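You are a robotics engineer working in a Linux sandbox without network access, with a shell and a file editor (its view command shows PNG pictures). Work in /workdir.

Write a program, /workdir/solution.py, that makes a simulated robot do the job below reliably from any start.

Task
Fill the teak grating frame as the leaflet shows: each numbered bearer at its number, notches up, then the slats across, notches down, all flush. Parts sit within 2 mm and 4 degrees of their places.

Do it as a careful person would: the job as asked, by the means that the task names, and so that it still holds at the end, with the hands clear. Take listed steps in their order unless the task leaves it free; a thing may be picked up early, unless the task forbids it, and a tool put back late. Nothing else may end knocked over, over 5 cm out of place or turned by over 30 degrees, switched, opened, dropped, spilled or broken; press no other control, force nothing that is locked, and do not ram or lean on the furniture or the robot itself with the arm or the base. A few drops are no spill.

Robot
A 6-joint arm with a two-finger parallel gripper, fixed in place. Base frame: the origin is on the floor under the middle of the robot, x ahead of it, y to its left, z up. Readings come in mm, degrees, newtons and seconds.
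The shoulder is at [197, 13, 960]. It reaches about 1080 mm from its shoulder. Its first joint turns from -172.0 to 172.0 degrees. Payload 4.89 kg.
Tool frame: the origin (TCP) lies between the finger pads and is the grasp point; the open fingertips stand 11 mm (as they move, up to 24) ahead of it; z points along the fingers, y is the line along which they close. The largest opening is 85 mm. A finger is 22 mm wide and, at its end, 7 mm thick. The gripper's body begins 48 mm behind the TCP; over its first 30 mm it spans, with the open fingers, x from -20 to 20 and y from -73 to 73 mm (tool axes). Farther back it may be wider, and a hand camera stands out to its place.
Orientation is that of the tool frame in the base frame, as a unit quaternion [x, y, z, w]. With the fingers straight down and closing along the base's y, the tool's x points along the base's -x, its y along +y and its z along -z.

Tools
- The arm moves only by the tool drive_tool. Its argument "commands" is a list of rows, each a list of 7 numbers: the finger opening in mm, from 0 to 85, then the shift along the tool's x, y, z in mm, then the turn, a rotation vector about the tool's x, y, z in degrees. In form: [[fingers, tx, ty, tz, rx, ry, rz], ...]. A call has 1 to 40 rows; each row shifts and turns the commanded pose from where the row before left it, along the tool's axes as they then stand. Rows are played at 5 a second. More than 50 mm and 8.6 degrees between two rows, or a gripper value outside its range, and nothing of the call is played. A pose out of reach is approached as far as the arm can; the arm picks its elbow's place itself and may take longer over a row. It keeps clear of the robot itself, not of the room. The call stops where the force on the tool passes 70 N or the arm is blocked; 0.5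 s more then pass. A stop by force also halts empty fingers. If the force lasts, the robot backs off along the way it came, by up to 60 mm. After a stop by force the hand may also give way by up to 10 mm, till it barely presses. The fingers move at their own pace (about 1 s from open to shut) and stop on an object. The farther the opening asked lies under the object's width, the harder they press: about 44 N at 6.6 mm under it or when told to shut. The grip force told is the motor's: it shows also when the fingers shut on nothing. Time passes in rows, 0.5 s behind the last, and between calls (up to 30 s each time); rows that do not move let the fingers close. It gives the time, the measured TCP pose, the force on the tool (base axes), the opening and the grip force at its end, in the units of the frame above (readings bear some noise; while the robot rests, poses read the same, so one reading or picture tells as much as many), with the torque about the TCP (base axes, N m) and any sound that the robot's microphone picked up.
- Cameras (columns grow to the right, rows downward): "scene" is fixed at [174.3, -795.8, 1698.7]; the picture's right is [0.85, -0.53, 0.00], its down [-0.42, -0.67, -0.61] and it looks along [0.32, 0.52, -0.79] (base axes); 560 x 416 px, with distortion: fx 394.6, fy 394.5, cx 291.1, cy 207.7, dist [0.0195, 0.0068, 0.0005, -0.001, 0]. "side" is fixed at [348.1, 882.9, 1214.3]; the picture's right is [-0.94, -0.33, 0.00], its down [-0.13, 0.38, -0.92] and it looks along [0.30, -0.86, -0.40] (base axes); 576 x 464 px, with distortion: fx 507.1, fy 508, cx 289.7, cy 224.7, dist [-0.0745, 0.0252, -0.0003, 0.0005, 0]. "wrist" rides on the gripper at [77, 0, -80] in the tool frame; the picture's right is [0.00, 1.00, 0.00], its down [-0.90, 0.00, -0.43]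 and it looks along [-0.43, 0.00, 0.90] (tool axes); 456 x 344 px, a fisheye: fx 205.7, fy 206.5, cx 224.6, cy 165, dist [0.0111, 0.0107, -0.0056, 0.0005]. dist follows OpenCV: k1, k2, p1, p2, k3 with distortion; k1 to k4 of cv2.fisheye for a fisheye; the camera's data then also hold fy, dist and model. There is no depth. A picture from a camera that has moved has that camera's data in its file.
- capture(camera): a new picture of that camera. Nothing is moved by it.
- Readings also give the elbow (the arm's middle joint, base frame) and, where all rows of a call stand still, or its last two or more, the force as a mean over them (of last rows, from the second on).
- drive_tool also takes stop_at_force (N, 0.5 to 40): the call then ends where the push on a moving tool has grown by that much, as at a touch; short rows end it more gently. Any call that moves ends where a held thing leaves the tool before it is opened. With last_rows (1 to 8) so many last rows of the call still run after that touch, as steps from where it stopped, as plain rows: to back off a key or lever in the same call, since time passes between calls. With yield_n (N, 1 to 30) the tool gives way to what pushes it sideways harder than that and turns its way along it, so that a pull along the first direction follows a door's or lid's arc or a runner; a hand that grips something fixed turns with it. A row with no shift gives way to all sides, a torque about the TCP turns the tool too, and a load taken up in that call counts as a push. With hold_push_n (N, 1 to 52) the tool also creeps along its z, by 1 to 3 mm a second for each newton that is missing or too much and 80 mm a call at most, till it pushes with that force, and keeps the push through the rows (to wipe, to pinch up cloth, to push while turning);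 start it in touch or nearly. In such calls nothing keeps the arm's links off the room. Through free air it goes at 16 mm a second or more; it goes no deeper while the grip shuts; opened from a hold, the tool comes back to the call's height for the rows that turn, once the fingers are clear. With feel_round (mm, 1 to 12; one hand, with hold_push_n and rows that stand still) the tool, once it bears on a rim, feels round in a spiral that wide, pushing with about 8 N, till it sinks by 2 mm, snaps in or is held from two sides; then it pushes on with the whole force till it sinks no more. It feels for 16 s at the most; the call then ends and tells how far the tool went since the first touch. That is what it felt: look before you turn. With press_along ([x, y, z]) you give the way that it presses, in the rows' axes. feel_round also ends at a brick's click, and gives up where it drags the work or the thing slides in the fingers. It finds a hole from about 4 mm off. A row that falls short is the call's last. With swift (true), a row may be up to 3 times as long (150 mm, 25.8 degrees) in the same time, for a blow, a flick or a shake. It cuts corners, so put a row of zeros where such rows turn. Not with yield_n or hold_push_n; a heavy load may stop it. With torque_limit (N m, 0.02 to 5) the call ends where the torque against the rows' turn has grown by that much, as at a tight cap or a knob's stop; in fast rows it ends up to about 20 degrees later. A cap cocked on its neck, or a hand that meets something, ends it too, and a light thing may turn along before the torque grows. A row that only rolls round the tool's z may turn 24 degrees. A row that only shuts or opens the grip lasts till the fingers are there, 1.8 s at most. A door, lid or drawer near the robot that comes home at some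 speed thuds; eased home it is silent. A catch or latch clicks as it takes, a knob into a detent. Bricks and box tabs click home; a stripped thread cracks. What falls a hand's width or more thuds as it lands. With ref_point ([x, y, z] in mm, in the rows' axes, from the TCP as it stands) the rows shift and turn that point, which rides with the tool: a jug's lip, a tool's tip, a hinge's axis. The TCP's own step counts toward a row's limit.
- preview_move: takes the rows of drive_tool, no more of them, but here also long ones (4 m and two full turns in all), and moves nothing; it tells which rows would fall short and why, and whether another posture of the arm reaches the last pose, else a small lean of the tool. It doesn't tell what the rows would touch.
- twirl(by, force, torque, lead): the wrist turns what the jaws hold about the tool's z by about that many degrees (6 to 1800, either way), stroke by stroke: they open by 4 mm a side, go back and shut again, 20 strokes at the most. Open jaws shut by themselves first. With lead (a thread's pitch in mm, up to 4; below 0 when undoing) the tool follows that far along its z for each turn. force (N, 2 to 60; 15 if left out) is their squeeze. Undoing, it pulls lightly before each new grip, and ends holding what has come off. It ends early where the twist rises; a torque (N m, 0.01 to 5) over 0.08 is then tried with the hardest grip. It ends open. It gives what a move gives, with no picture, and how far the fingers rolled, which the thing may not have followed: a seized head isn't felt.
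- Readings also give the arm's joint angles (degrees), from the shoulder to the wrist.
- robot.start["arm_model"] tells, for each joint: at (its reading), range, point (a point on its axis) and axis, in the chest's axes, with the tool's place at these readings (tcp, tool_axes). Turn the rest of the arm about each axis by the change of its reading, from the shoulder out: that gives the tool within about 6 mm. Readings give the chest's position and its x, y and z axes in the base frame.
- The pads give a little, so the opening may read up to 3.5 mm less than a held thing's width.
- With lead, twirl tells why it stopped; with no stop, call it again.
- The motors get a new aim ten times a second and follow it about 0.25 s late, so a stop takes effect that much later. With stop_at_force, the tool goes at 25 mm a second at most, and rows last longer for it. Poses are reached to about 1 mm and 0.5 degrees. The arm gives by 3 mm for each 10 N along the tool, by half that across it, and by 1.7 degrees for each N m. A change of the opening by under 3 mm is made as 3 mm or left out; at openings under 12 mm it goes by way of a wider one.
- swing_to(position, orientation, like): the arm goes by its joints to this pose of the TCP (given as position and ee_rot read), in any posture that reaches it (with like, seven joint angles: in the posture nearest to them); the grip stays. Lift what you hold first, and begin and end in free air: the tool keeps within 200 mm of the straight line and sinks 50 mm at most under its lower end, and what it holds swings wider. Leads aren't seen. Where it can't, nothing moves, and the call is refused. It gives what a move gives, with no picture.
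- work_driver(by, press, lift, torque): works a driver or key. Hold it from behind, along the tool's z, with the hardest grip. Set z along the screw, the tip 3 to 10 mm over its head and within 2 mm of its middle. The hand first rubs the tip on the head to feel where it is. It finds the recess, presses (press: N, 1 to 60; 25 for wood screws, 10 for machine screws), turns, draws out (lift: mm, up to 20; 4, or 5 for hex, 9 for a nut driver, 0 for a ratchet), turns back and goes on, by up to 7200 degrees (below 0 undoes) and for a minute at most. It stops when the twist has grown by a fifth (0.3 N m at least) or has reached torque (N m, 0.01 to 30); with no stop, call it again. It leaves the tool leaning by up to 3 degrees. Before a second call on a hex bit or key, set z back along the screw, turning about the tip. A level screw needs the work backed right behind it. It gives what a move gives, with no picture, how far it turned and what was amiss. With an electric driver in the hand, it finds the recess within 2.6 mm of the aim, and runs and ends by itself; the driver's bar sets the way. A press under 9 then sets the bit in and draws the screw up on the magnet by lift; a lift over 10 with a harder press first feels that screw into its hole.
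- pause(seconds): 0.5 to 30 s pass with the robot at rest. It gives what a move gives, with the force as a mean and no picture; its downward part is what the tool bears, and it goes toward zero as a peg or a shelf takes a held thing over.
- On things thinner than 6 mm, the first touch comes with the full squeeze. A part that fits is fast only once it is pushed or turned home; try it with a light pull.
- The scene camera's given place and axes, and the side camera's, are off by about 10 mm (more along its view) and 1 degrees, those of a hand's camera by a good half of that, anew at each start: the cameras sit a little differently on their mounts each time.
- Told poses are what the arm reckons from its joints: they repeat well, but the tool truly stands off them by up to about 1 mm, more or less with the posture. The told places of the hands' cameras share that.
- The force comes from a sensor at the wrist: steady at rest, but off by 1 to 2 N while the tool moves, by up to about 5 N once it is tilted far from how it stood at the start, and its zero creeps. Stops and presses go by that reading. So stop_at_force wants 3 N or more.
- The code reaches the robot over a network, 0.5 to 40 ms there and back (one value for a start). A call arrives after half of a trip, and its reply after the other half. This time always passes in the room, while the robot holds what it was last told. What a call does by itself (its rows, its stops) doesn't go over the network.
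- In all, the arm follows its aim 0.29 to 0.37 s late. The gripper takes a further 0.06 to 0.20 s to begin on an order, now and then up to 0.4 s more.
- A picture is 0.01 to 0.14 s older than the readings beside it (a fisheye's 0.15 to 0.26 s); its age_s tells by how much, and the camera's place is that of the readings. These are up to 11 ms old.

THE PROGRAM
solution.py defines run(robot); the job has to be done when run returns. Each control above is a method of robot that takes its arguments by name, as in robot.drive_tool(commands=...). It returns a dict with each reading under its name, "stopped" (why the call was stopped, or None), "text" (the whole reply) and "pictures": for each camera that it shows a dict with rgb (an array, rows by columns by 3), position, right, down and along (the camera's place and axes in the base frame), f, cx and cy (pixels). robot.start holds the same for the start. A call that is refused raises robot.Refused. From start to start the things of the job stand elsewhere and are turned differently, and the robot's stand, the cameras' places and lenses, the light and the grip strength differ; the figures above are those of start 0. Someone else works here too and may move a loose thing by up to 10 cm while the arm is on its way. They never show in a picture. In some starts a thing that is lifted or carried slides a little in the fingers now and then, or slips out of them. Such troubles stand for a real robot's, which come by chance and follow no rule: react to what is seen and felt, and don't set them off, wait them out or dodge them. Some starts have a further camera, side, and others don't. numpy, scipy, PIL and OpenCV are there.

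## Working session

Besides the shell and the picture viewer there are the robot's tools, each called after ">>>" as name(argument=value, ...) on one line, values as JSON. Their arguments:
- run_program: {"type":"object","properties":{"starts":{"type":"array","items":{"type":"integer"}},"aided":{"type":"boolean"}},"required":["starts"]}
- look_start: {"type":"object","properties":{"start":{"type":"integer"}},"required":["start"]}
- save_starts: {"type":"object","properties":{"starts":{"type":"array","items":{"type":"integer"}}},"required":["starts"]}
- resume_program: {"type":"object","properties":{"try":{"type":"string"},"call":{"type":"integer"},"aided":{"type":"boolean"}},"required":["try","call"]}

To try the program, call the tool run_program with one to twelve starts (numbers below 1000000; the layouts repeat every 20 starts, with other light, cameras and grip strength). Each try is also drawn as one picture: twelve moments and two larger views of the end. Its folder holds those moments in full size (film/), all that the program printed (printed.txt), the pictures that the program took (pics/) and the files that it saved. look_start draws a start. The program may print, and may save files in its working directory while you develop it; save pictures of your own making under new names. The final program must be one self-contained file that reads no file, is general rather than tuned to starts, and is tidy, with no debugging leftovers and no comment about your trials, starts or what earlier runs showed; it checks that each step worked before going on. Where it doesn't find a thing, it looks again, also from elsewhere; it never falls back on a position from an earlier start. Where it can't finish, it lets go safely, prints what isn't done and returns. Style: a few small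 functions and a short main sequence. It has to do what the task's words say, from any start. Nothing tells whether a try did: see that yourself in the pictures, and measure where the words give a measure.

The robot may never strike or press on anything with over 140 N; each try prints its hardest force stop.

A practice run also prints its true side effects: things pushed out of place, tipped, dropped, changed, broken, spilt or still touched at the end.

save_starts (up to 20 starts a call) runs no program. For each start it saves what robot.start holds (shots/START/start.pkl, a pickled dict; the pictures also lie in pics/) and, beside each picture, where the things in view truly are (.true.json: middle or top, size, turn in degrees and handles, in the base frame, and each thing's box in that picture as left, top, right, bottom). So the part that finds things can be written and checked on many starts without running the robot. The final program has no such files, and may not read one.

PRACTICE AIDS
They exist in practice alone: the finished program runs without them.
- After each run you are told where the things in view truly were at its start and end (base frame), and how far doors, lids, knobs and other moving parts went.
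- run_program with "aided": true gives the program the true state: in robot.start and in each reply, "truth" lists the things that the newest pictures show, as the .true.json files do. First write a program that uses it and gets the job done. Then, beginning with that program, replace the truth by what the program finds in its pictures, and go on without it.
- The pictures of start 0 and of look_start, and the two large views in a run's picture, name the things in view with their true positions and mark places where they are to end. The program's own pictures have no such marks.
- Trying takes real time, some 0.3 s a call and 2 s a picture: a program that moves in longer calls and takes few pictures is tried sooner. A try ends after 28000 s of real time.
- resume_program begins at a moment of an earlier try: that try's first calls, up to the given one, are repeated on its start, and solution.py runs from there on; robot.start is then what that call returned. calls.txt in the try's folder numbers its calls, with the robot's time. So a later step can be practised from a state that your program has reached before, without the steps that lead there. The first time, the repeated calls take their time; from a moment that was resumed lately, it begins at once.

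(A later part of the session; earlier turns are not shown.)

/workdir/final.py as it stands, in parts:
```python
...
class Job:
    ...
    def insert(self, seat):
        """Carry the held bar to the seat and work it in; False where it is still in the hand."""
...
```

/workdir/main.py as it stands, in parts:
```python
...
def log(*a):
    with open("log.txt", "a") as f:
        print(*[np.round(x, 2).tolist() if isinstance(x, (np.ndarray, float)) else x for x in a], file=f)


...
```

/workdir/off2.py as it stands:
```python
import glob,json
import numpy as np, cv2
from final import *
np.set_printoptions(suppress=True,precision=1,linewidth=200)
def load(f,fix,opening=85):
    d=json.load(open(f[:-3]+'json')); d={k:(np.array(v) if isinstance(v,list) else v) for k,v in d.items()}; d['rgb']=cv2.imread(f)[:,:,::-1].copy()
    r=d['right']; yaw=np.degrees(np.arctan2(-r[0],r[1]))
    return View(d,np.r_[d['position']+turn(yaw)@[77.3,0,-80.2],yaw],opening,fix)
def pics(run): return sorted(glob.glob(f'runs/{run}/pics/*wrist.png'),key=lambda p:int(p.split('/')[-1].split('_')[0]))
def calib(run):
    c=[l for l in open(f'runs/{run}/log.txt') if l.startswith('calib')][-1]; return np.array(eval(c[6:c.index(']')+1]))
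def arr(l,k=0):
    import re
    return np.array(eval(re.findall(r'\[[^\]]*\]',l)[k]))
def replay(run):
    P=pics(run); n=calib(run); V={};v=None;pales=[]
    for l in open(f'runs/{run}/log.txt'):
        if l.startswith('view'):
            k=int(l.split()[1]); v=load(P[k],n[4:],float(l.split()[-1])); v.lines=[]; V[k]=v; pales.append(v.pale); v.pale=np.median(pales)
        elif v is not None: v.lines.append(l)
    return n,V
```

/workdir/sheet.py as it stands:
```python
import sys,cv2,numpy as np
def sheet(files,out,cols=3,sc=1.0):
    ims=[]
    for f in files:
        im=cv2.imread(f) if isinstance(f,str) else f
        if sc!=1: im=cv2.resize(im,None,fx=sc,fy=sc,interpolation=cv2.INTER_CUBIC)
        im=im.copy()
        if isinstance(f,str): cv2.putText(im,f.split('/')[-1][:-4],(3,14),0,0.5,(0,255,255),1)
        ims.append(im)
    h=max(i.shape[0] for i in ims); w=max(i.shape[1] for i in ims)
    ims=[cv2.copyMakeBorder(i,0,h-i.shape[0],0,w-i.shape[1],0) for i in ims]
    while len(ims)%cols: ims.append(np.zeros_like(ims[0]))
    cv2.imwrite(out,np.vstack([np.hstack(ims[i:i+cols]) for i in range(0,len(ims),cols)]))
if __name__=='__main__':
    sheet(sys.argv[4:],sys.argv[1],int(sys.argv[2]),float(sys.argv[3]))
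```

View /workdir/v/a.png

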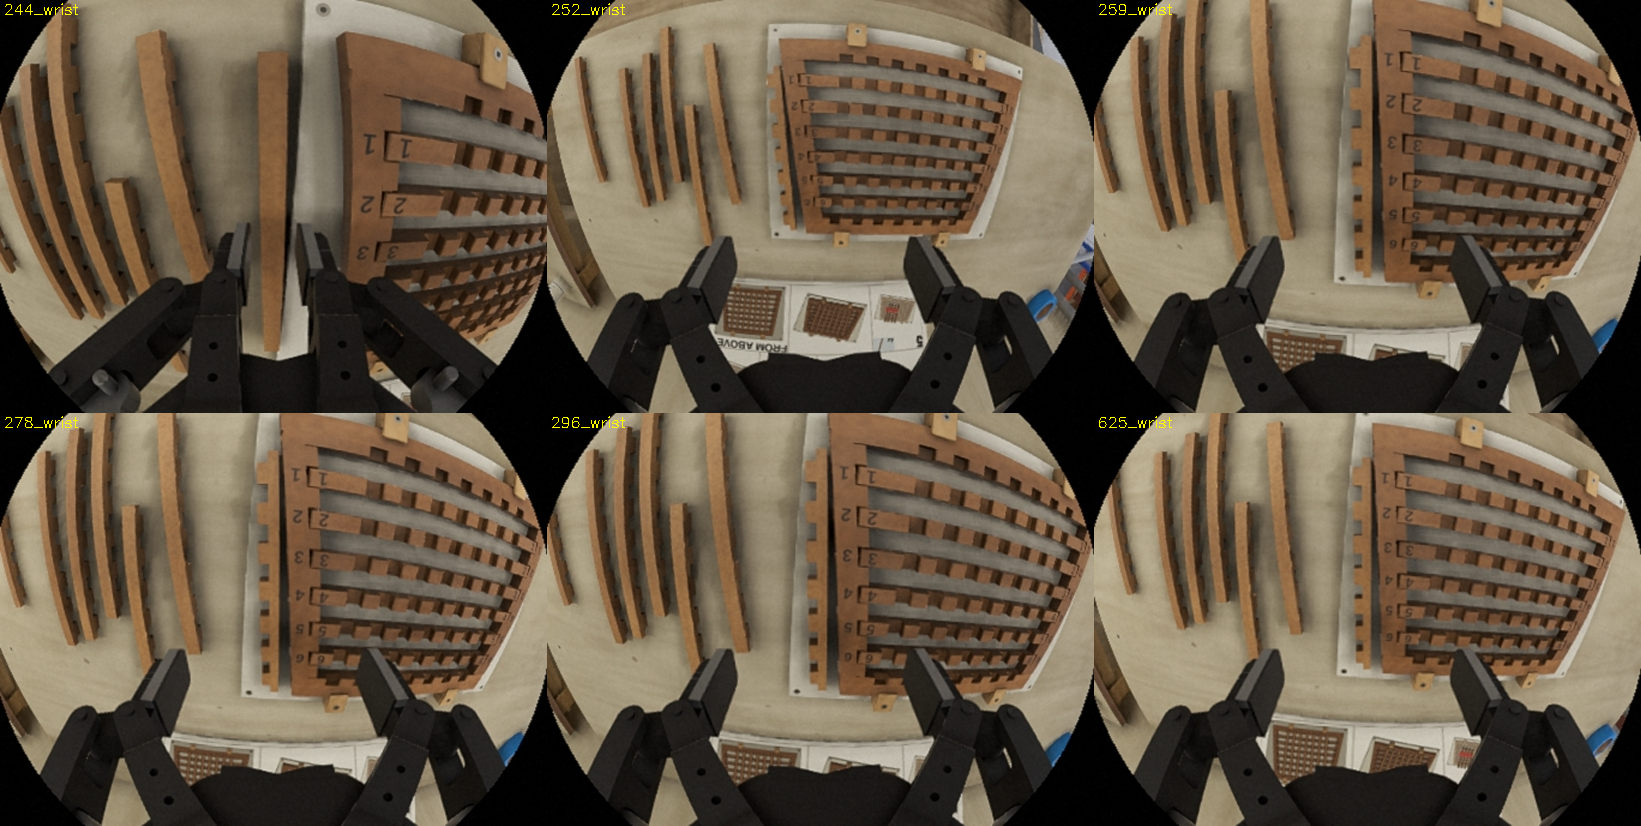

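View /workdir/v/b.png

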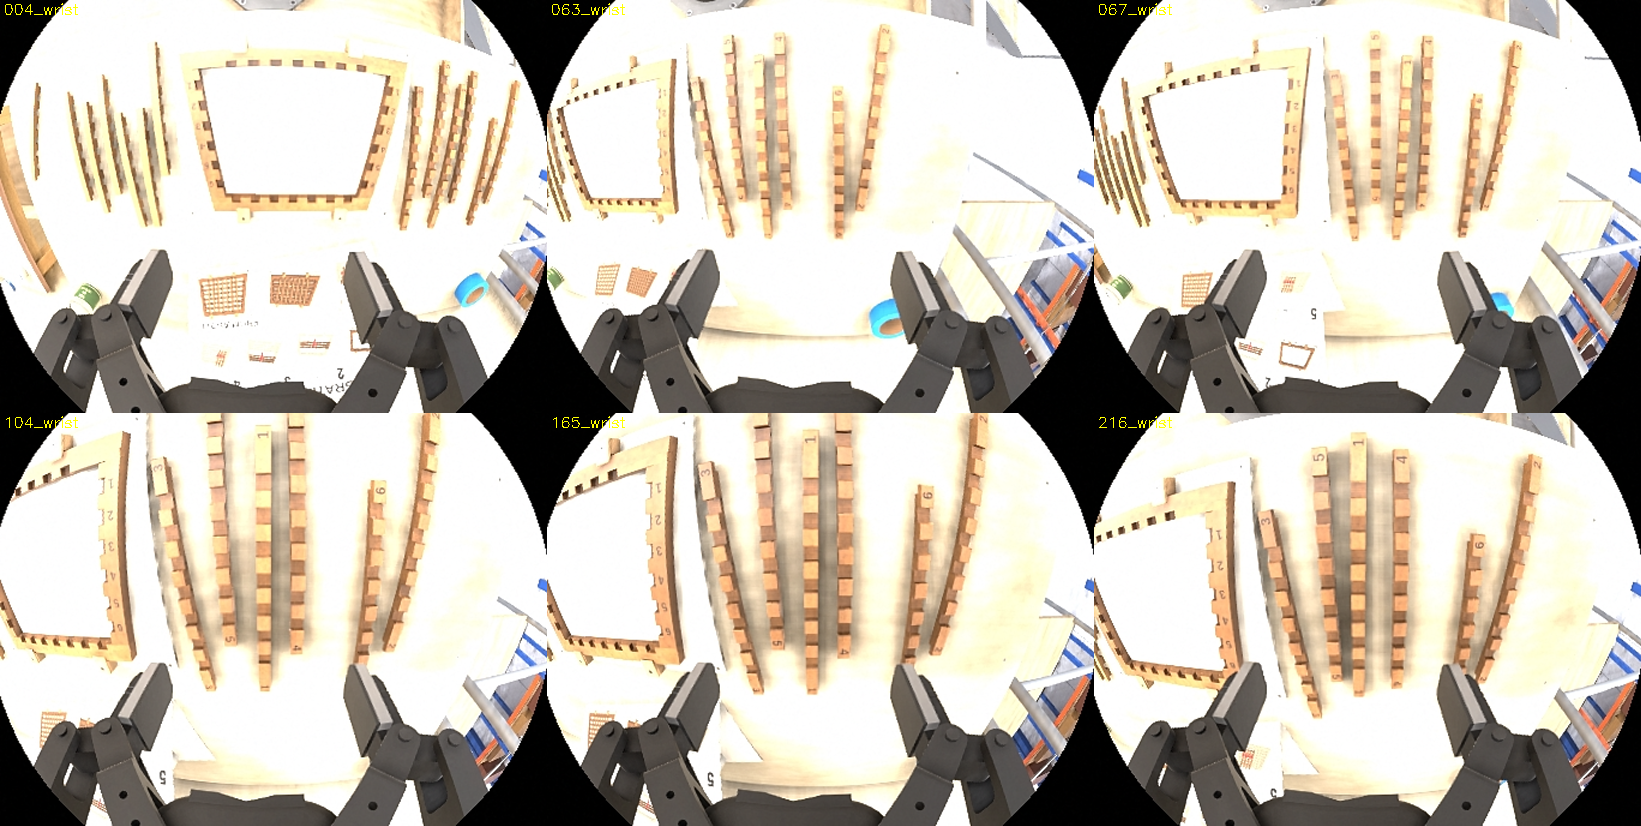

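>>> save_starts(starts=[7000,7001,7002,7003,7004,7005,7006,7007,7008,7009,7010,7011,7012,7013,7014,7015,7016,7017,7018,7019])

```text
shots/7000: start.pkl, pics/000_scene.true.json, pics/000_wrist.true.json, pics/000_side.true.json
shots/7001: start.pkl, pics/000_scene.true.json, pics/000_wrist.true.json, pics/000_side.true.json
shots/7002: start.pkl, pics/000_scene.true.json, pics/000_wrist.true.json, pics/000_side.true.json
shots/7003: start.pkl, pics/000_scene.true.json, pics/000_wrist.true.json, pics/000_side.true.json
shots/7004: start.pkl, pics/000_scene.true.json, pics/000_wrist.true.json, pics/000_side.true.json
shots/7005: start.pkl, pics/000_scene.true.json, pics/000_wrist.true.json, pics/000_side.true.json
shots/7006: start.pkl, pics/000_scene.true.json, pics/000_wrist.true.json, pics/000_side.true.json
shots/7007: start.pkl, pics/000_scene.true.json, pics/000_wrist.true.json, pics/000_side.true.json
shots/7008: start.pkl, pics/000_scene.true.json, pics/000_wrist.true.json, pics/000_side.true.json
shots/7009: start.pkl, pics/000_scene.true.json, pics/000_wrist.true.json, pics/000_side.true.json
shots/7010: start.pkl, pics/000_scene.true.json, pics/000_wrist.true.json, pics/000_side.true.json
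shots/7011: start.pkl, pics/000_scene.true.json, pics/000_wrist.true.json, pics/000_side.true.json
shots/7012: start.pkl, pics/000_scene.true.json, pics/000_wrist.true.json, pics/000_side.true.json
shots/7013: start.pkl, pics/000_scene.true.json, pics/000_wrist.true.json, pics/000_side.true.json
shots/7014: start.pkl, pics/000_scene.true.json, pics/000_wrist.true.json, pics/000_side.true.json
shots/7015: start.pkl, pics/000_scene.true.json, pics/000_wrist.true.json, pics/000_side.true.json
shots/7016: start.pkl, pics/000_scene.true.json, pics/000_wrist.true.json, pics/000_side.true.json
shots/7017: start.pkl, pics/000_scene.true.json, pics/000_wrist.true.json, pics/000_side.true.json
shots/7018: start.pkl, pics/000_scene.true.json, pics/000_wrist.true.json, pics/000_side.true.json
shots/7019: start.pkl, pics/000_scene.true.json, pics/000_wrist.true.json, pics/000_side.true.json
```

```bash
cd /workdir && ls shots | wc -l; df -h . | tail -1; cat mkres.py trace.py drop.py; cat > /tmp/expo.py <<'E'
import glob,cv2,numpy as np,os
seen={}
for d in sorted(glob.glob('runs/*_start*'))+sorted(glob.glob('shots/*')):
    s=d.split('start')[-1].split('/')[-1]
    f=glob.glob(d+'/pics/0*0_wrist.png'); f=[x for x in f if x.endswith('000_wrist.png')]
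    if not f or s in seen: continue
    im=cv2.imread(f[0])[:,:,::-1].astype(float)
    up=im[20:200,100:356].reshape(-1,3); b=up[up[:,1]>=np.median(up[:,1])]
    body=np.median(im[325:340,200:250].reshape(-1,3),0)
    seen[s]=(np.median(b,0),body,(up.max(1)>=252).mean())
r=sorted(seen.items(),key=lambda kv:kv[1][0][1]+kv[1][1][1])
print(len(r))
for s,(b,body,c) in r[:8]+r[-14:]: print(s,b,body,round(c,2))
E
python3 /tmp/expo.py
```

```text
40
/dev/vda        252G  5.0G   77G   7% /
import sys
from off3 import *
frame,V=setup('033_start2707')
bars=[b for b in find_bars(V[10:16],frame,frame,480,800) if not b.is_bearer and b.pose[1]<-250]
s=open('final.py').read()+open('trace.py').read()+f'''

def run(robot):
    job = Job(robot); job.frame = np.array({frame.tolist()}); job.fix[:] = {V[0].fix.tolist()}
    job.pales = [{float(V[-1].pale)}] * 20
    job.arm.opening = 0.0
    job.loose = [Bar(np.array(p), l) for p, l in {[(b.pose.tolist(),float(b.length)) for b in bars]}]
    seats = list(job.lay_out_seats().values())
    job.filled, job.empty = seats[:7], seats[7:]
    first = [True]; seat_bar = Job.seat_bar
    def once(self, seat):
        if first: first.pop(); raise Slipped("resumed")
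        return seat_bar(self, seat)
    Job.seat_bar = once
    {sys.argv[1] if len(sys.argv)>1 else 'pass'}
    job.fill(seats[7]); job.look_over(); print(len(job.filled))
'''
open('solution.py','w').write(s); print(len(bars),frame)


# ---- practice only: tracing
def _fmt(x):
    if isinstance(x, Bar): return np.round(np.r_[x.pose, x.length], 1).tolist()
    if isinstance(x, (np.ndarray, float)): return np.round(x, 2).tolist()
    if isinstance(x, (list, tuple)): return [_fmt(y) for y in x if not isinstance(y, View)]
    return x


def log(*a):
    with open("log.txt", "a") as f:
        print(*[_fmt(x) for x in a if not isinstance(x, View)], file=f)


def _wrap(cls, name, after):
    old = getattr(cls, name)

    def new(self, *a, **k):
        try:
            r = old(self, *a, **k)
        except Trouble as e:
            log("   !", name, repr(e)[:60]); raise
        after(self, r, *a, **k)
        return r
    setattr(cls, name, new)


_wrap(Job, "look", lambda s, r: log("view", len(s.mounts), s.arm.pose, s.arm.reading["width"]))
_wrap(Job, "measure_frame", lambda s, r: log("calib", np.r_[s.frame, s.fix]))
_wrap(Job, "survey", lambda s, r, *a: [log("loose", b.pose, b.length) for b in s.loose])
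_wrap(Job, "inspect", lambda s, r, g: log("   inspect", g.pose, g.length, "->", r, len(s.loose)))
_wrap(Job, "plan_grip", lambda s, r, b: log("   plan", b, r))
_wrap(Job, "take", lambda s, r, b, g: log("   take", b, r, s.arm.reading["width"]))
_wrap(Job, "set_down", lambda s, r, tip=0: log("   set down", s.arm.pose, tip))
_wrap(Job, "check_hand", lambda s, r: log("   hand", r, r - s.held.pose))
_wrap(Job, "insert", lambda s, r, seat: log("   insert", r, s.arm.pose))
_wrap(Job, "track", lambda s, r, L: log("   track", r[0]))
_wrap(Job, "grab", lambda s, r, b, d: log("   grab", b, d, r))
_wrap(Job, "note_if_flush", lambda s, r, seat, top: log("   press", top and top - s.frame[2], r))
_wrap(Job, "retrieve", lambda s, r, L: log("RETRIEVE", r, s.arm.reading["time_s"]))
_wrap(Job, "seat_bar", lambda s, r, seat: log("SEAT", r, s.arm.reading["time_s"]))
_wrap(Arm, "touch", lambda s, r, a, l: log("   touch", a, r))
_wrap(Arm, "grip", lambda s, r: log("   grip", r, s.pose, s.reading["force"]))
_wrap(Arm, "wiggle", lambda s, r, size: log("   wiggle", size, s.pose[2]))
_wrap(Bar, "tip_needed", lambda s, r, v, on_side=None: on_side is None or log("   tip", on_side, r))
_fill = Job.fill


def _named(self, seat):
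    log("bearer" if seat.is_bearer else "slat", len(self.filled) + 1, self.arm.reading["time_s"])
    _fill(self, seat)


Job.fill = _named
_wrap(Job, "pry", lambda s, r, seat: log("   pry", seat))
_wrap(Arm, "pull", lambda s, r: log("   pull", r))


# ---- practice only: stage fallen bars
_insert, _dropped, _rng = Job.insert, set(), []


def _drop(self, seat):
    if id(seat) in _dropped:
        return _insert(self, seat)
    _dropped.add(id(seat))
    if not _rng:
        _rng.append(np.random.default_rng(int(abs(self.robot.start["pictures"]["wrist"]["f"]) * 1000) + SEED))
    rng, arm = _rng[0], self.arm
    target, z = compose(seat.pose, inverse(self.held.pose)), arm.pose[2]
    a, b = np.r_[self.frame[0], arm.pose[1], z, arm.pose[3]], np.r_[target[:2], z, target[3]]
    t, lean = min(1, rng.uniform(0, 1.15)), rng.choice(LEANS)
    at = a + t * (b - a)
    log("   DROP", t, float(lean), at)
    if lean:
        arm.move(a, at + [0, 0, 15 if abs(lean) < 60 else 45, 0], step=CARRY)
        arm.move(arm.pose, lean=lean)
        arm.fingers(30)
        arm.shift([0, 0, 40], 10)
    else:
        way = (b - a) / np.linalg.norm((b - a)[:2])
        arm.move(a, at - 30 * way * (t < 1), step=CARRY)
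        arm.opening = 30
        if t < 1:
            arm.move(at + 30 * way, step=CARRY)
        arm.fingers(30)
    raise Slipped


Job.insert = _drop
110
3414 [106.  96.  82.] [17. 17. 18.] 0.0
5707 [110. 104.  89.] [19. 22. 24.] 0.0
3616 [121. 107.  92.] [24. 23. 24.] 0.0
14 [117. 113. 104.] [19.  19.5 22. ] 0.0
5101 [127. 115.  96.] [20. 20. 20.] 0.0
2909 [128. 116.  94.] [21. 20. 19.] 0.0
423 [132. 117.  95.] [20.  20.  19.5] 0.0
7002 [136. 120. 101.] [18. 17. 16.] 0.0
726 [182. 179. 163.] [35. 37. 38.] 0.05
9 [189. 189. 193.] [28. 28. 31.] 0.0
827 [189. 192. 178.] [28. 29. 30.] 0.0
433 [189. 186. 177.] [34. 35. 37.] 0.0
4303 [203. 193. 176.] [41. 40. 41.] 0.0
4909 [208. 206. 203.] [40. 39. 40.] 0.0
6010 [225. 214. 195.] [38. 37. 35.] 0.01
332 [237. 233. 220.] [33. 33. 33.] 0.01
6313 [162. 143. 123.] [134.5 125.  109. ] 0.0
15 [139. 137. 124.] [143.5 143.  132. ] 0.0
938 [173. 158. 133.] [149. 139. 114.] 0.0
5404 [184. 165. 151.] [170.  156.5 146. ] 0.0
6919 [255. 255. 255.] [85. 79. 73.] 0.9
625 [180. 176. 178.] [164.5 164.5 170. ] 0.0
```

```bash
cd /workdir && python3 sheet.py v/a.png 3 1 runs/045_start6919/pics/000_wrist.png runs/045_start6919/pics/000_scene.png runs/045_start6919/pics/022_wrist.png runs/042_start4303/pics/000_wrist.png runs/042_start4303/pics/000_scene.png runs/045_start6010/pics/000_wrist.png; ls runs/045_start6919/pics | head -8; cat runs/045_start6919/pics/022_wrist.json
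```

```text
000_scene.json
000_scene.png
000_side.json
000_side.png
000_wrist.json
000_wrist.png
004_wrist.json
004_wrist.png
{"position": [602.9, 40.1, 1085.0], "right": [0.0015, 1.0, -0.0008], "down": [0.9029, -0.001, 0.4297], "along": [0.4297, -0.0013, -0.9029], "f": 205.7, "cx": 224.6, "cy": 165.0, "fy": 206.5, "dist": [0.0111, 0.0107, -0.0056, 0.0005], "model": "fisheye", "age_s": 0.222}
```

View /workdir/v/a.png

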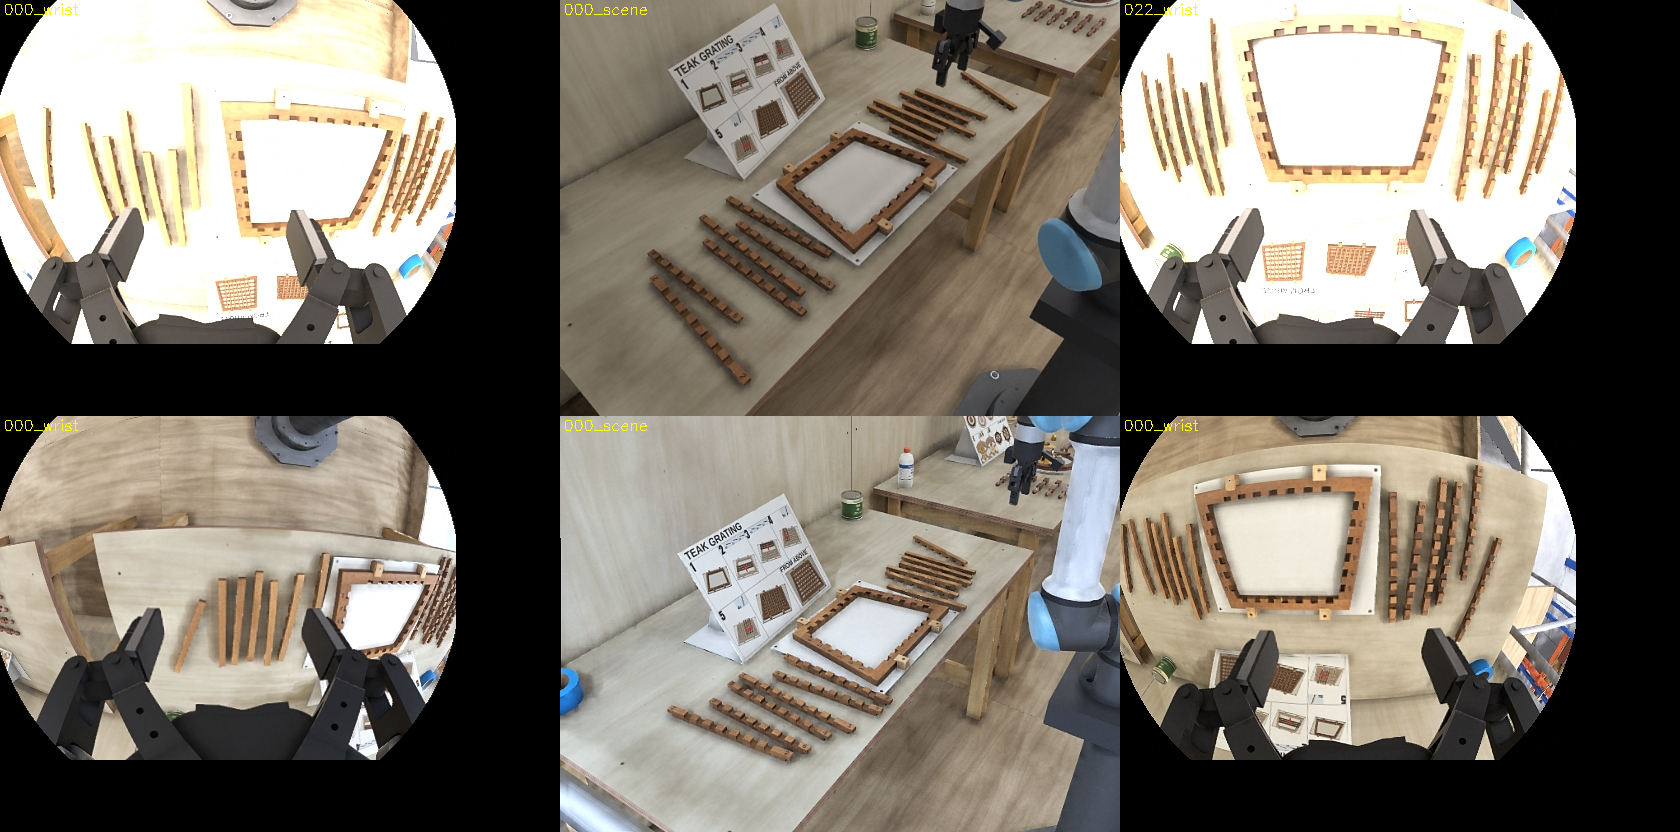

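>>> save_starts(starts=[7020,7021,7022,7023,7024,7025,7026,7027,7028,7029,7030,7031,7032,7033,7034,7035,7036,7037,7038,7039])

```text
shots/7020: start.pkl, pics/000_scene.true.json, pics/000_wrist.true.json, pics/000_side.true.json
shots/7021: start.pkl, pics/000_scene.true.json, pics/000_wrist.true.json, pics/000_side.true.json
shots/7022: start.pkl, pics/000_scene.true.json, pics/000_wrist.true.json, pics/000_side.true.json
shots/7023: start.pkl, pics/000_scene.true.json, pics/000_wrist.true.json, pics/000_side.true.json
shots/7024: start.pkl, pics/000_scene.true.json, pics/000_wrist.true.json, pics/000_side.true.json
shots/7025: start.pkl, pics/000_scene.true.json, pics/000_wrist.true.json, pics/000_side.true.json
shots/7026: start.pkl, pics/000_scene.true.json, pics/000_wrist.true.json, pics/000_side.true.json
shots/7027: start.pkl, pics/000_scene.true.json, pics/000_wrist.true.json, pics/000_side.true.json
shots/7028: start.pkl, pics/000_scene.true.json, pics/000_wrist.true.json, pics/000_side.true.json
shots/7029: start.pkl, pics/000_scene.true.json, pics/000_wrist.true.json, pics/000_side.true.json
shots/7030: start.pkl, pics/000_scene.true.json, pics/000_wrist.true.json, pics/000_side.true.json
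shots/7031: start.pkl, pics/000_scene.true.json, pics/000_wrist.true.json, pics/000_side.true.json
shots/7032: start.pkl, pics/000_scene.true.json, pics/000_wrist.true.json, pics/000_side.true.json
shots/7033: start.pkl, pics/000_scene.true.json, pics/000_wrist.true.json, pics/000_side.true.json
shots/7034: start.pkl, pics/000_scene.true.json, pics/000_wrist.true.json, pics/000_side.true.json
shots/7035: start.pkl, pics/000_scene.true.json, pics/000_wrist.true.json, pics/000_side.true.json
shots/7036: start.pkl, pics/000_scene.true.json, pics/000_wrist.true.json, pics/000_side.true.json
shots/7037: start.pkl, pics/000_scene.true.json, pics/000_wrist.true.json, pics/000_side.true.json
shots/7038: start.pkl, pics/000_scene.true.json, pics/000_wrist.true.json, pics/000_side.true.json
shots/7039: start.pkl, pics/000_scene.true.json, pics/000_wrist.true.json, pics/000_side.true.json
```

>>> save_starts(starts=[7040,7041,7042,7043,7044,7045,7046,7047,7048,7049,7050,7051,7052,7053,7054,7055,7056,7057,7058,7059])

```text
shots/7040: start.pkl, pics/000_scene.true.json, pics/000_wrist.true.json, pics/000_side.true.json
shots/7041: start.pkl, pics/000_scene.true.json, pics/000_wrist.true.json, pics/000_side.true.json
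shots/7042: start.pkl, pics/000_scene.true.json, pics/000_wrist.true.json, pics/000_side.true.json
shots/7043: start.pkl, pics/000_scene.true.json, pics/000_wrist.true.json, pics/000_side.true.json
shots/7044: start.pkl, pics/000_scene.true.json, pics/000_wrist.true.json, pics/000_side.true.json
shots/7045: start.pkl, pics/000_scene.true.json, pics/000_wrist.true.json, pics/000_side.true.json
shots/7046: start.pkl, pics/000_scene.true.json, pics/000_wrist.true.json, pics/000_side.true.json
shots/7047: start.pkl, pics/000_scene.true.json, pics/000_wrist.true.json, pics/000_side.true.json
shots/7048: start.pkl, pics/000_scene.true.json, pics/000_wrist.true.json, pics/000_side.true.json
shots/7049: start.pkl, pics/000_scene.true.json, pics/000_wrist.true.json, pics/000_side.true.json
shots/7050: start.pkl, pics/000_scene.true.json, pics/000_wrist.true.json, pics/000_side.true.json
shots/7051: start.pkl, pics/000_scene.true.json, pics/000_wrist.true.json, pics/000_side.true.json
shots/7052: start.pkl, pics/000_scene.true.json, pics/000_wrist.true.json, pics/000_side.true.json
shots/7053: start.pkl, pics/000_scene.true.json, pics/000_wrist.true.json, pics/000_side.true.json
shots/7054: start.pkl, pics/000_scene.true.json, pics/000_wrist.true.json, pics/000_side.true.json
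shots/7055: start.pkl, pics/000_scene.true.json, pics/000_wrist.true.json, pics/000_side.true.json
shots/7056: start.pkl, pics/000_scene.true.json, pics/000_wrist.true.json, pics/000_side.true.json
shots/7057: start.pkl, pics/000_scene.true.json, pics/000_wrist.true.json, pics/000_side.true.json
shots/7058: start.pkl, pics/000_scene.true.json, pics/000_wrist.true.json, pics/000_side.true.json
shots/7059: start.pkl, pics/000_scene.true.json, pics/000_wrist.true.json, pics/000_side.true.json
```

>>> save_starts(starts=[7060,7061,7062,7063,7064,7065,7066,7067,7068,7069,7070,7071,7072,7073,7074,7075,7076,7077,7078,7079])

```text
shots/7060: start.pkl, pics/000_scene.true.json, pics/000_wrist.true.json, pics/000_side.true.json
shots/7061: start.pkl, pics/000_scene.true.json, pics/000_wrist.true.json, pics/000_side.true.json
shots/7062: start.pkl, pics/000_scene.true.json, pics/000_wrist.true.json, pics/000_side.true.json
shots/7063: start.pkl, pics/000_scene.true.json, pics/000_wrist.true.json, pics/000_side.true.json
shots/7064: start.pkl, pics/000_scene.true.json, pics/000_wrist.true.json, pics/000_side.true.json
shots/7065: start.pkl, pics/000_scene.true.json, pics/000_wrist.true.json, pics/000_side.true.json
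shots/7066: start.pkl, pics/000_scene.true.json, pics/000_wrist.true.json, pics/000_side.true.json
shots/7067: start.pkl, pics/000_scene.true.json, pics/000_wrist.true.json, pics/000_side.true.json
shots/7068: start.pkl, pics/000_scene.true.json, pics/000_wrist.true.json, pics/000_side.true.json
shots/7069: start.pkl, pics/000_scene.true.json, pics/000_wrist.true.json, pics/000_side.true.json
shots/7070: start.pkl, pics/000_scene.true.json, pics/000_wrist.true.json, pics/000_side.true.json
shots/7071: start.pkl, pics/000_scene.true.json, pics/000_wrist.true.json, pics/000_side.true.json
shots/7072: start.pkl, pics/000_scene.true.json, pics/000_wrist.true.json, pics/000_side.true.json
shots/7073: start.pkl, pics/000_scene.true.json, pics/000_wrist.true.json, pics/000_side.true.json
shots/7074: start.pkl, pics/000_scene.true.json, pics/000_wrist.true.json, pics/000_side.true.json
shots/7075: start.pkl, pics/000_scene.true.json, pics/000_wrist.true.json, pics/000_side.true.json
shots/7076: start.pkl, pics/000_scene.true.json, pics/000_wrist.true.json, pics/000_side.true.json
shots/7077: start.pkl, pics/000_scene.true.json, pics/000_wrist.true.json, pics/000_side.true.json
shots/7078: start.pkl, pics/000_scene.true.json, pics/000_wrist.true.json, pics/000_side.true.json
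shots/7079: start.pkl, pics/000_scene.true.json, pics/000_wrist.true.json, pics/000_side.true.json
```

>>> save_starts(starts=[7080,7081,7082,7083,7084,7085,7086,7087,7088,7089,7090,7091,7092,7093,7094,7095,7096,7097,7098,7099])

```text
shots/7080: start.pkl, pics/000_scene.true.json, pics/000_wrist.true.json, pics/000_side.true.json
shots/7081: start.pkl, pics/000_scene.true.json, pics/000_wrist.true.json, pics/000_side.true.json
shots/7082: start.pkl, pics/000_scene.true.json, pics/000_wrist.true.json, pics/000_side.true.json
shots/7083: start.pkl, pics/000_scene.true.json, pics/000_wrist.true.json, pics/000_side.true.json
shots/7084: start.pkl, pics/000_scene.true.json, pics/000_wrist.true.json, pics/000_side.true.json
shots/7085: start.pkl, pics/000_scene.true.json, pics/000_wrist.true.json, pics/000_side.true.json
shots/7086: start.pkl, pics/000_scene.true.json, pics/000_wrist.true.json, pics/000_side.true.json
shots/7087: start.pkl, pics/000_scene.true.json, pics/000_wrist.true.json, pics/000_side.true.json
shots/7088: start.pkl, pics/000_scene.true.json, pics/000_wrist.true.json, pics/000_side.true.json
shots/7089: start.pkl, pics/000_scene.true.json, pics/000_wrist.true.json, pics/000_side.true.json
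shots/7090: start.pkl, pics/000_scene.true.json, pics/000_wrist.true.json, pics/000_side.true.json
shots/7091: start.pkl, pics/000_scene.true.json, pics/000_wrist.true.json, pics/000_side.true.json
shots/7092: start.pkl, pics/000_scene.true.json, pics/000_wrist.true.json, pics/000_side.true.json
shots/7093: start.pkl, pics/000_scene.true.json, pics/000_wrist.true.json, pics/000_side.true.json
shots/7094: start.pkl, pics/000_scene.true.json, pics/000_wrist.true.json, pics/000_side.true.json
shots/7095: start.pkl, pics/000_scene.true.json, pics/000_wrist.true.json, pics/000_side.true.json
shots/7096: start.pkl, pics/000_scene.true.json, pics/000_wrist.true.json, pics/000_side.true.json
shots/7097: start.pkl, pics/000_scene.true.json, pics/000_wrist.true.json, pics/000_side.true.json
shots/7098: start.pkl, pics/000_scene.true.json, pics/000_wrist.true.json, pics/000_side.true.json
shots/7099: start.pkl, pics/000_scene.true.json, pics/000_wrist.true.json, pics/000_side.true.json
```

>>> save_starts(starts=[7100,7101,7102,7103,7104,7105,7106,7107,7108,7109,7110,7111,7112,7113,7114,7115,7116,7117,7118,7119])

```text
shots/7100: start.pkl, pics/000_scene.true.json, pics/000_wrist.true.json, pics/000_side.true.json
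shots/7101: start.pkl, pics/000_scene.true.json, pics/000_wrist.true.json, pics/000_side.true.json
shots/7102: start.pkl, pics/000_scene.true.json, pics/000_wrist.true.json, pics/000_side.true.json
shots/7103: start.pkl, pics/000_scene.true.json, pics/000_wrist.true.json, pics/000_side.true.json
shots/7104: start.pkl, pics/000_scene.true.json, pics/000_wrist.true.json, pics/000_side.true.json
shots/7105: start.pkl, pics/000_scene.true.json, pics/000_wrist.true.json, pics/000_side.true.json
shots/7106: start.pkl, pics/000_scene.true.json, pics/000_wrist.true.json, pics/000_side.true.json
shots/7107: start.pkl, pics/000_scene.true.json, pics/000_wrist.true.json, pics/000_side.true.json
shots/7108: start.pkl, pics/000_scene.true.json, pics/000_wrist.true.json, pics/000_side.true.json
shots/7109: start.pkl, pics/000_scene.true.json, pics/000_wrist.true.json, pics/000_side.true.json
shots/7110: start.pkl, pics/000_scene.true.json, pics/000_wrist.true.json, pics/000_side.true.json
shots/7111: start.pkl, pics/000_scene.true.json, pics/000_wrist.true.json, pics/000_side.true.json
shots/7112: start.pkl, pics/000_scene.true.json, pics/000_wrist.true.json, pics/000_side.true.json
shots/7113: start.pkl, pics/000_scene.true.json, pics/000_wrist.true.json, pics/000_side.true.json
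shots/7114: start.pkl, pics/000_scene.true.json, pics/000_wrist.true.json, pics/000_side.true.json
shots/7115: start.pkl, pics/000_scene.true.json, pics/000_wrist.true.json, pics/000_side.true.json
shots/7116: start.pkl, pics/000_scene.true.json, pics/000_wrist.true.json, pics/000_side.true.json
shots/7117: start.pkl, pics/000_scene.true.json, pics/000_wrist.true.json, pics/000_side.true.json
shots/7118: start.pkl, pics/000_scene.true.json, pics/000_wrist.true.json, pics/000_side.true.json
shots/7119: start.pkl, pics/000_scene.true.json, pics/000_wrist.true.json, pics/000_side.true.json
```

>>> save_starts(starts=[7120,7121,7122,7123,7124,7125,7126,7127,7128,7129,7130,7131,7132,7133,7134,7135,7136,7137,7138,7139])

```text
shots/7120: start.pkl, pics/000_scene.true.json, pics/000_wrist.true.json, pics/000_side.true.json
shots/7121: start.pkl, pics/000_scene.true.json, pics/000_wrist.true.json, pics/000_side.true.json
shots/7122: start.pkl, pics/000_scene.true.json, pics/000_wrist.true.json, pics/000_side.true.json
shots/7123: start.pkl, pics/000_scene.true.json, pics/000_wrist.true.json, pics/000_side.true.json
shots/7124: start.pkl, pics/000_scene.true.json, pics/000_wrist.true.json, pics/000_side.true.json
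shots/7125: start.pkl, pics/000_scene.true.json, pics/000_wrist.true.json, pics/000_side.true.json
shots/7126: start.pkl, pics/000_scene.true.json, pics/000_wrist.true.json, pics/000_side.true.json
shots/7127: start.pkl, pics/000_scene.true.json, pics/000_wrist.true.json, pics/000_side.true.json
shots/7128: start.pkl, pics/000_scene.true.json, pics/000_wrist.true.json, pics/000_side.true.json
shots/7129: start.pkl, pics/000_scene.true.json, pics/000_wrist.true.json, pics/000_side.true.json
shots/7130: start.pkl, pics/000_scene.true.json, pics/000_wrist.true.json, pics/000_side.true.json
shots/7131: start.pkl, pics/000_scene.true.json, pics/000_wrist.true.json, pics/000_side.true.json
shots/7132: start.pkl, pics/000_scene.true.json, pics/000_wrist.true.json, pics/000_side.true.json
shots/7133: start.pkl, pics/000_scene.true.json, pics/000_wrist.true.json, pics/000_side.true.json
shots/7134: start.pkl, pics/000_scene.true.json, pics/000_wrist.true.json, pics/000_side.true.json
shots/7135: start.pkl, pics/000_scene.true.json, pics/000_wrist.true.json, pics/000_side.true.json
shots/7136: start.pkl, pics/000_scene.true.json, pics/000_wrist.true.json, pics/000_side.true.json
shots/7137: start.pkl, pics/000_scene.true.json, pics/000_wrist.true.json, pics/000_side.true.json
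shots/7138: start.pkl, pics/000_scene.true.json, pics/000_wrist.true.json, pics/000_side.true.json
shots/7139: start.pkl, pics/000_scene.true.json, pics/000_wrist.true.json, pics/000_side.true.json
```

```bash
cd /workdir && cat > /tmp/expo.py <<'E'
import glob,cv2,numpy as np,os,pickle
seen={}
for d in sorted(glob.glob('runs/*_start*'))+sorted(glob.glob('shots/*')):
    s=d.split('start')[-1].split('/')[-1]
    f=d+'/pics/000_wrist.png'
    if not os.path.exists(f) or s in seen: continue
    im=cv2.imread(f)[:,:,::-1].astype(float)
    up=im[20:200,100:356].reshape(-1,3); b=up[up[:,1]>=np.median(up[:,1])]
    g=im[20:200,100:356,1]
    m=np.median(b,0)
    seen[s]=(m,(up.max(1)>=252).mean(),np.log(m[0]/m[1]),np.log(m[1]/m[2]),f)
print(len(seen))
r=sorted(seen.items(),key=lambda kv:kv[1][0][1])
for s,v in r[:6]+r[-12:]: print(s,v[0],np.round(v[1:4],2))
fs=[v[4] for s,v in r[:3]+r[-5:]]
for k in 2,3:
    q=sorted(seen.items(),key=lambda kv:kv[1][k]); print([(s,round(v[k],2)) for s,v in q[:3]+q[-3:]]); fs+=[q[0][1][4],q[-1][1][4]]
import sys; sys.path.insert(0,'.')
from sheet import sheet
ims=[]
for f in fs:
    im=cv2.imread(f); cv2.putText(im,f.split('/')[1],(3,335),0,0.6,(0,255,255),2); ims.append(im)
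sheet(ims,'v/a.png',4,0.9)
E
python3 /tmp/expo.py
```

```text
230
3414 [106.  96.  82.] [0.   0.1  0.16]
7022 [112.  99.  82.] [0.   0.12 0.19]
7044 [98. 99. 96.] [ 0.   -0.01  0.03]
5707 [110. 104.  89.] [0.   0.06 0.16]
7047 [115. 104.  89.] [0.   0.1  0.16]
7067 [114. 105.  91.] [0.   0.08 0.14]
4303 [203. 193. 176.] [0.   0.05 0.09]
7103 [212. 195. 166.] [0.   0.08 0.16]
7082 [185. 198. 194.] [ 0.   -0.07  0.02]
7131 [218. 203. 167.] [0.   0.07 0.2 ]
4909 [208. 206. 203.] [0.   0.01 0.01]
7049 [205. 209. 206.] [ 0.   -0.02  0.01]
7111 [202. 210. 209.] [ 0.   -0.04  0.  ]
7125 [233. 210. 184.] [0.15 0.1  0.13]
6010 [225. 214. 195.] [0.01 0.05 0.09]
7032 [229. 231. 231.] [ 0.01 -0.01  0.  ]
332 [237. 233. 220.] [0.01 0.02 0.06]
6919 [255. 255. 255.] [0.9 0.  0. ]
[('3313', np.float64(-0.11)), ('7082', np.float64(-0.07)), ('7111', np.float64(-0.04)), ('2303', np.float64(0.21)), ('5000', np.float64(0.21)), ('6', np.float64(0.22))]
[('9', np.float64(-0.02)), ('5505', np.float64(-0.01)), ('625', np.float64(-0.01)), ('2707', np.float64(0.26)), ('4505', np.float64(0.26)), ('5000', np.float64(0.29))]
```

View /workdir/v/a.png

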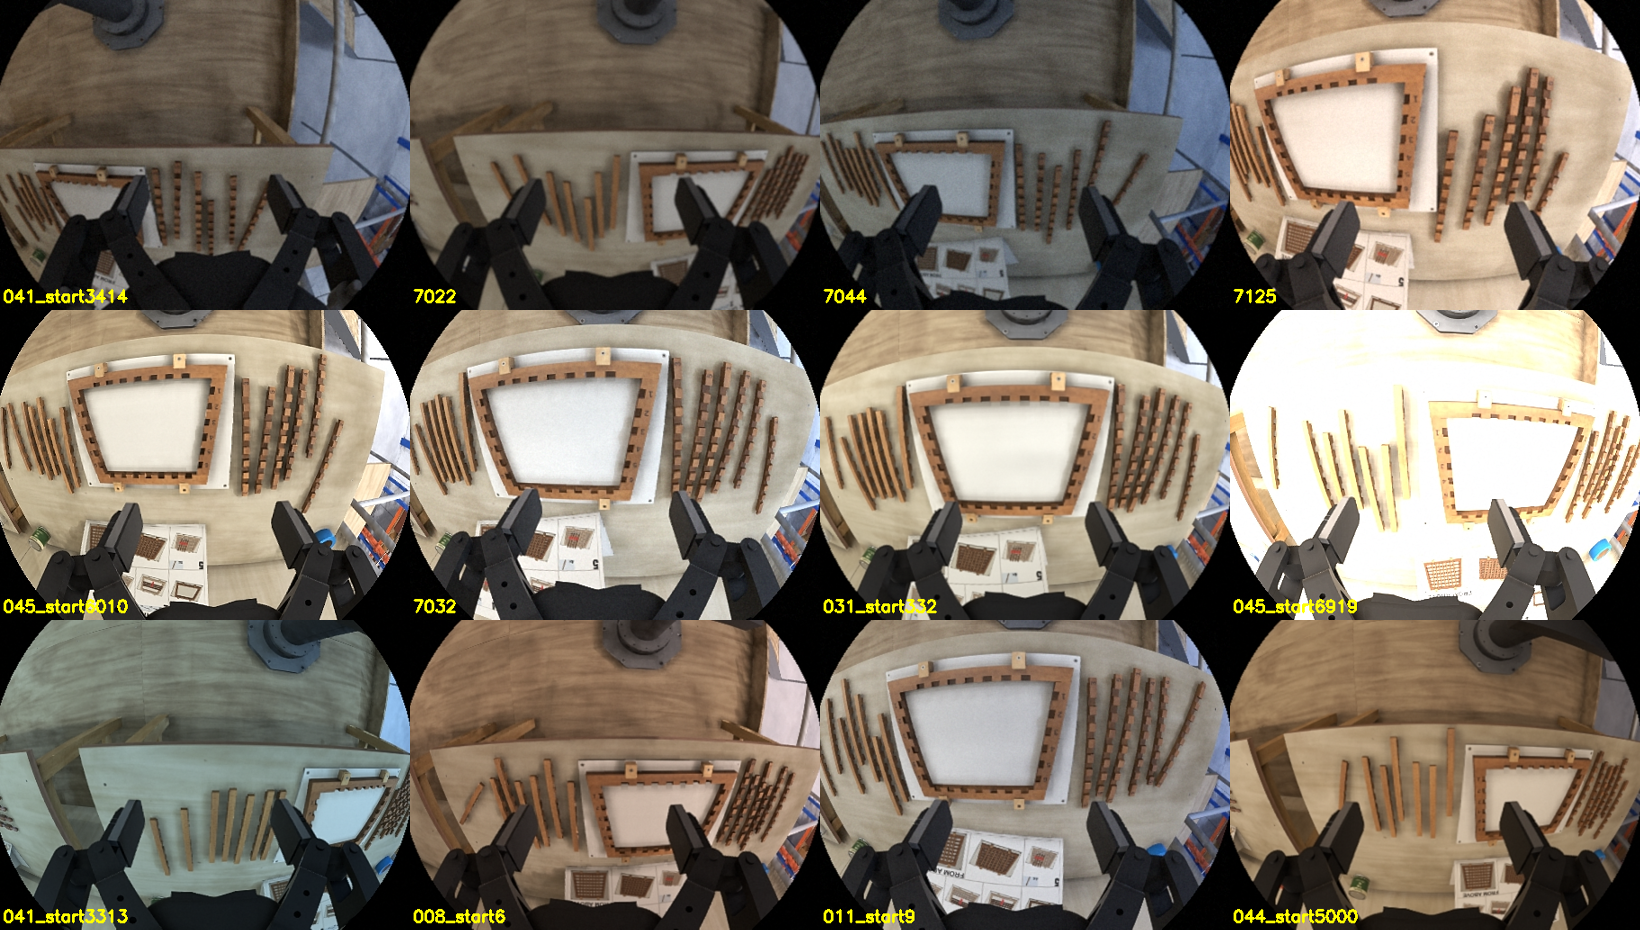

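```bash
cd /workdir && cat > /tmp/c1.py <<'E'
import sys; sys.path.insert(0,'.')
from off3 import *
import off3
P=pics('045_start6919')
def col(f,pts):
    im=cv2.GaussianBlur(cv2.imread(f)[:,:,::-1].astype(np.float32),(0,0),0.6)
    for n,(x,y) in pts.items(): c=im[y,x]; print(n,c.round(),np.log((c[0]+8)/(c[1]+8)).round(2),np.log((c[1]+8)/(c[2]+8)).round(2))
R='runs/045_start6919/pics/'
im=cv2.imread(R+'104_wrist.png')[:,:,::-1]
for y in 35,60,120: print(y,[tuple(int(v) for v in im[y,x]) for x in range(205,250,3)])
im=cv2.imread(R+'074_wrist.png')[:,:,::-1]
for y in 100,130: print(y,[tuple(int(v) for v in im[y,x]) for x in range(215,300,3)])
E
python3 /tmp/c1.py; P=runs/045_start6919/pics; python3 sheet.py v/a.png 2 1.7 $P/074_wrist.png $P/049_wrist.png
```

```text
35 [(252, 242, 209), (255, 253, 219), (255, 253, 217), (255, 255, 199), (255, 255, 197), (255, 255, 201), (255, 255, 204), (152, 135, 104), (178, 163, 146), (197, 181, 160), (209, 192, 170), (203, 186, 165), (193, 154, 113), (255, 241, 183), (255, 236, 180)]
60 [(255, 255, 236), (255, 254, 226), (255, 244, 211), (251, 202, 162), (254, 201, 158), (255, 204, 160), (255, 208, 160), (197, 167, 139), (198, 183, 162), (217, 199, 176), (233, 213, 189), (229, 209, 185), (180, 141, 105), (255, 234, 174), (255, 232, 171)]
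120 [(245, 219, 186), (238, 216, 182), (229, 204, 171), (242, 194, 140), (242, 185, 127), (243, 186, 126), (255, 203, 140), (140, 111, 81), (164, 146, 123), (174, 154, 132), (193, 174, 146), (184, 164, 140), (187, 152, 119), (255, 194, 140), (254, 198, 137)]
100 [(254, 254, 228), (255, 255, 226), (255, 251, 203), (255, 255, 176), (255, 255, 177), (255, 255, 204), (255, 254, 226), (255, 254, 223), (255, 255, 227), (254, 252, 219), (255, 255, 218), (255, 254, 188), (255, 255, 189), (255, 254, 195), (201, 183, 159), (214, 197, 175), (218, 197, 173), (253, 230, 179), (253, 253, 202), (255, 255, 212), (249, 244, 211), (255, 255, 229), (255, 255, 233), (255, 254, 226), (255, 243, 211), (194, 163, 116), (255, 255, 215), (255, 254, 208), (240, 225, 190)]
130 [(255, 253, 213), (254, 247, 209), (252, 241, 185), (255, 254, 172), (251, 245, 165), (251, 232, 185), (255, 240, 204), (255, 248, 212), (255, 254, 218), (255, 255, 220), (255, 254, 199), (254, 254, 179), (255, 255, 179), (252, 238, 186), (220, 201, 173), (228, 208, 179), (225, 193, 153), (255, 253, 186), (255, 255, 189), (255, 254, 198), (252, 242, 205), (254, 240, 202), (246, 224, 190), (235, 205, 170), (233, 194, 136), (255, 254, 183), (255, 253, 184), (218, 197, 167), (214, 195, 169)]
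```

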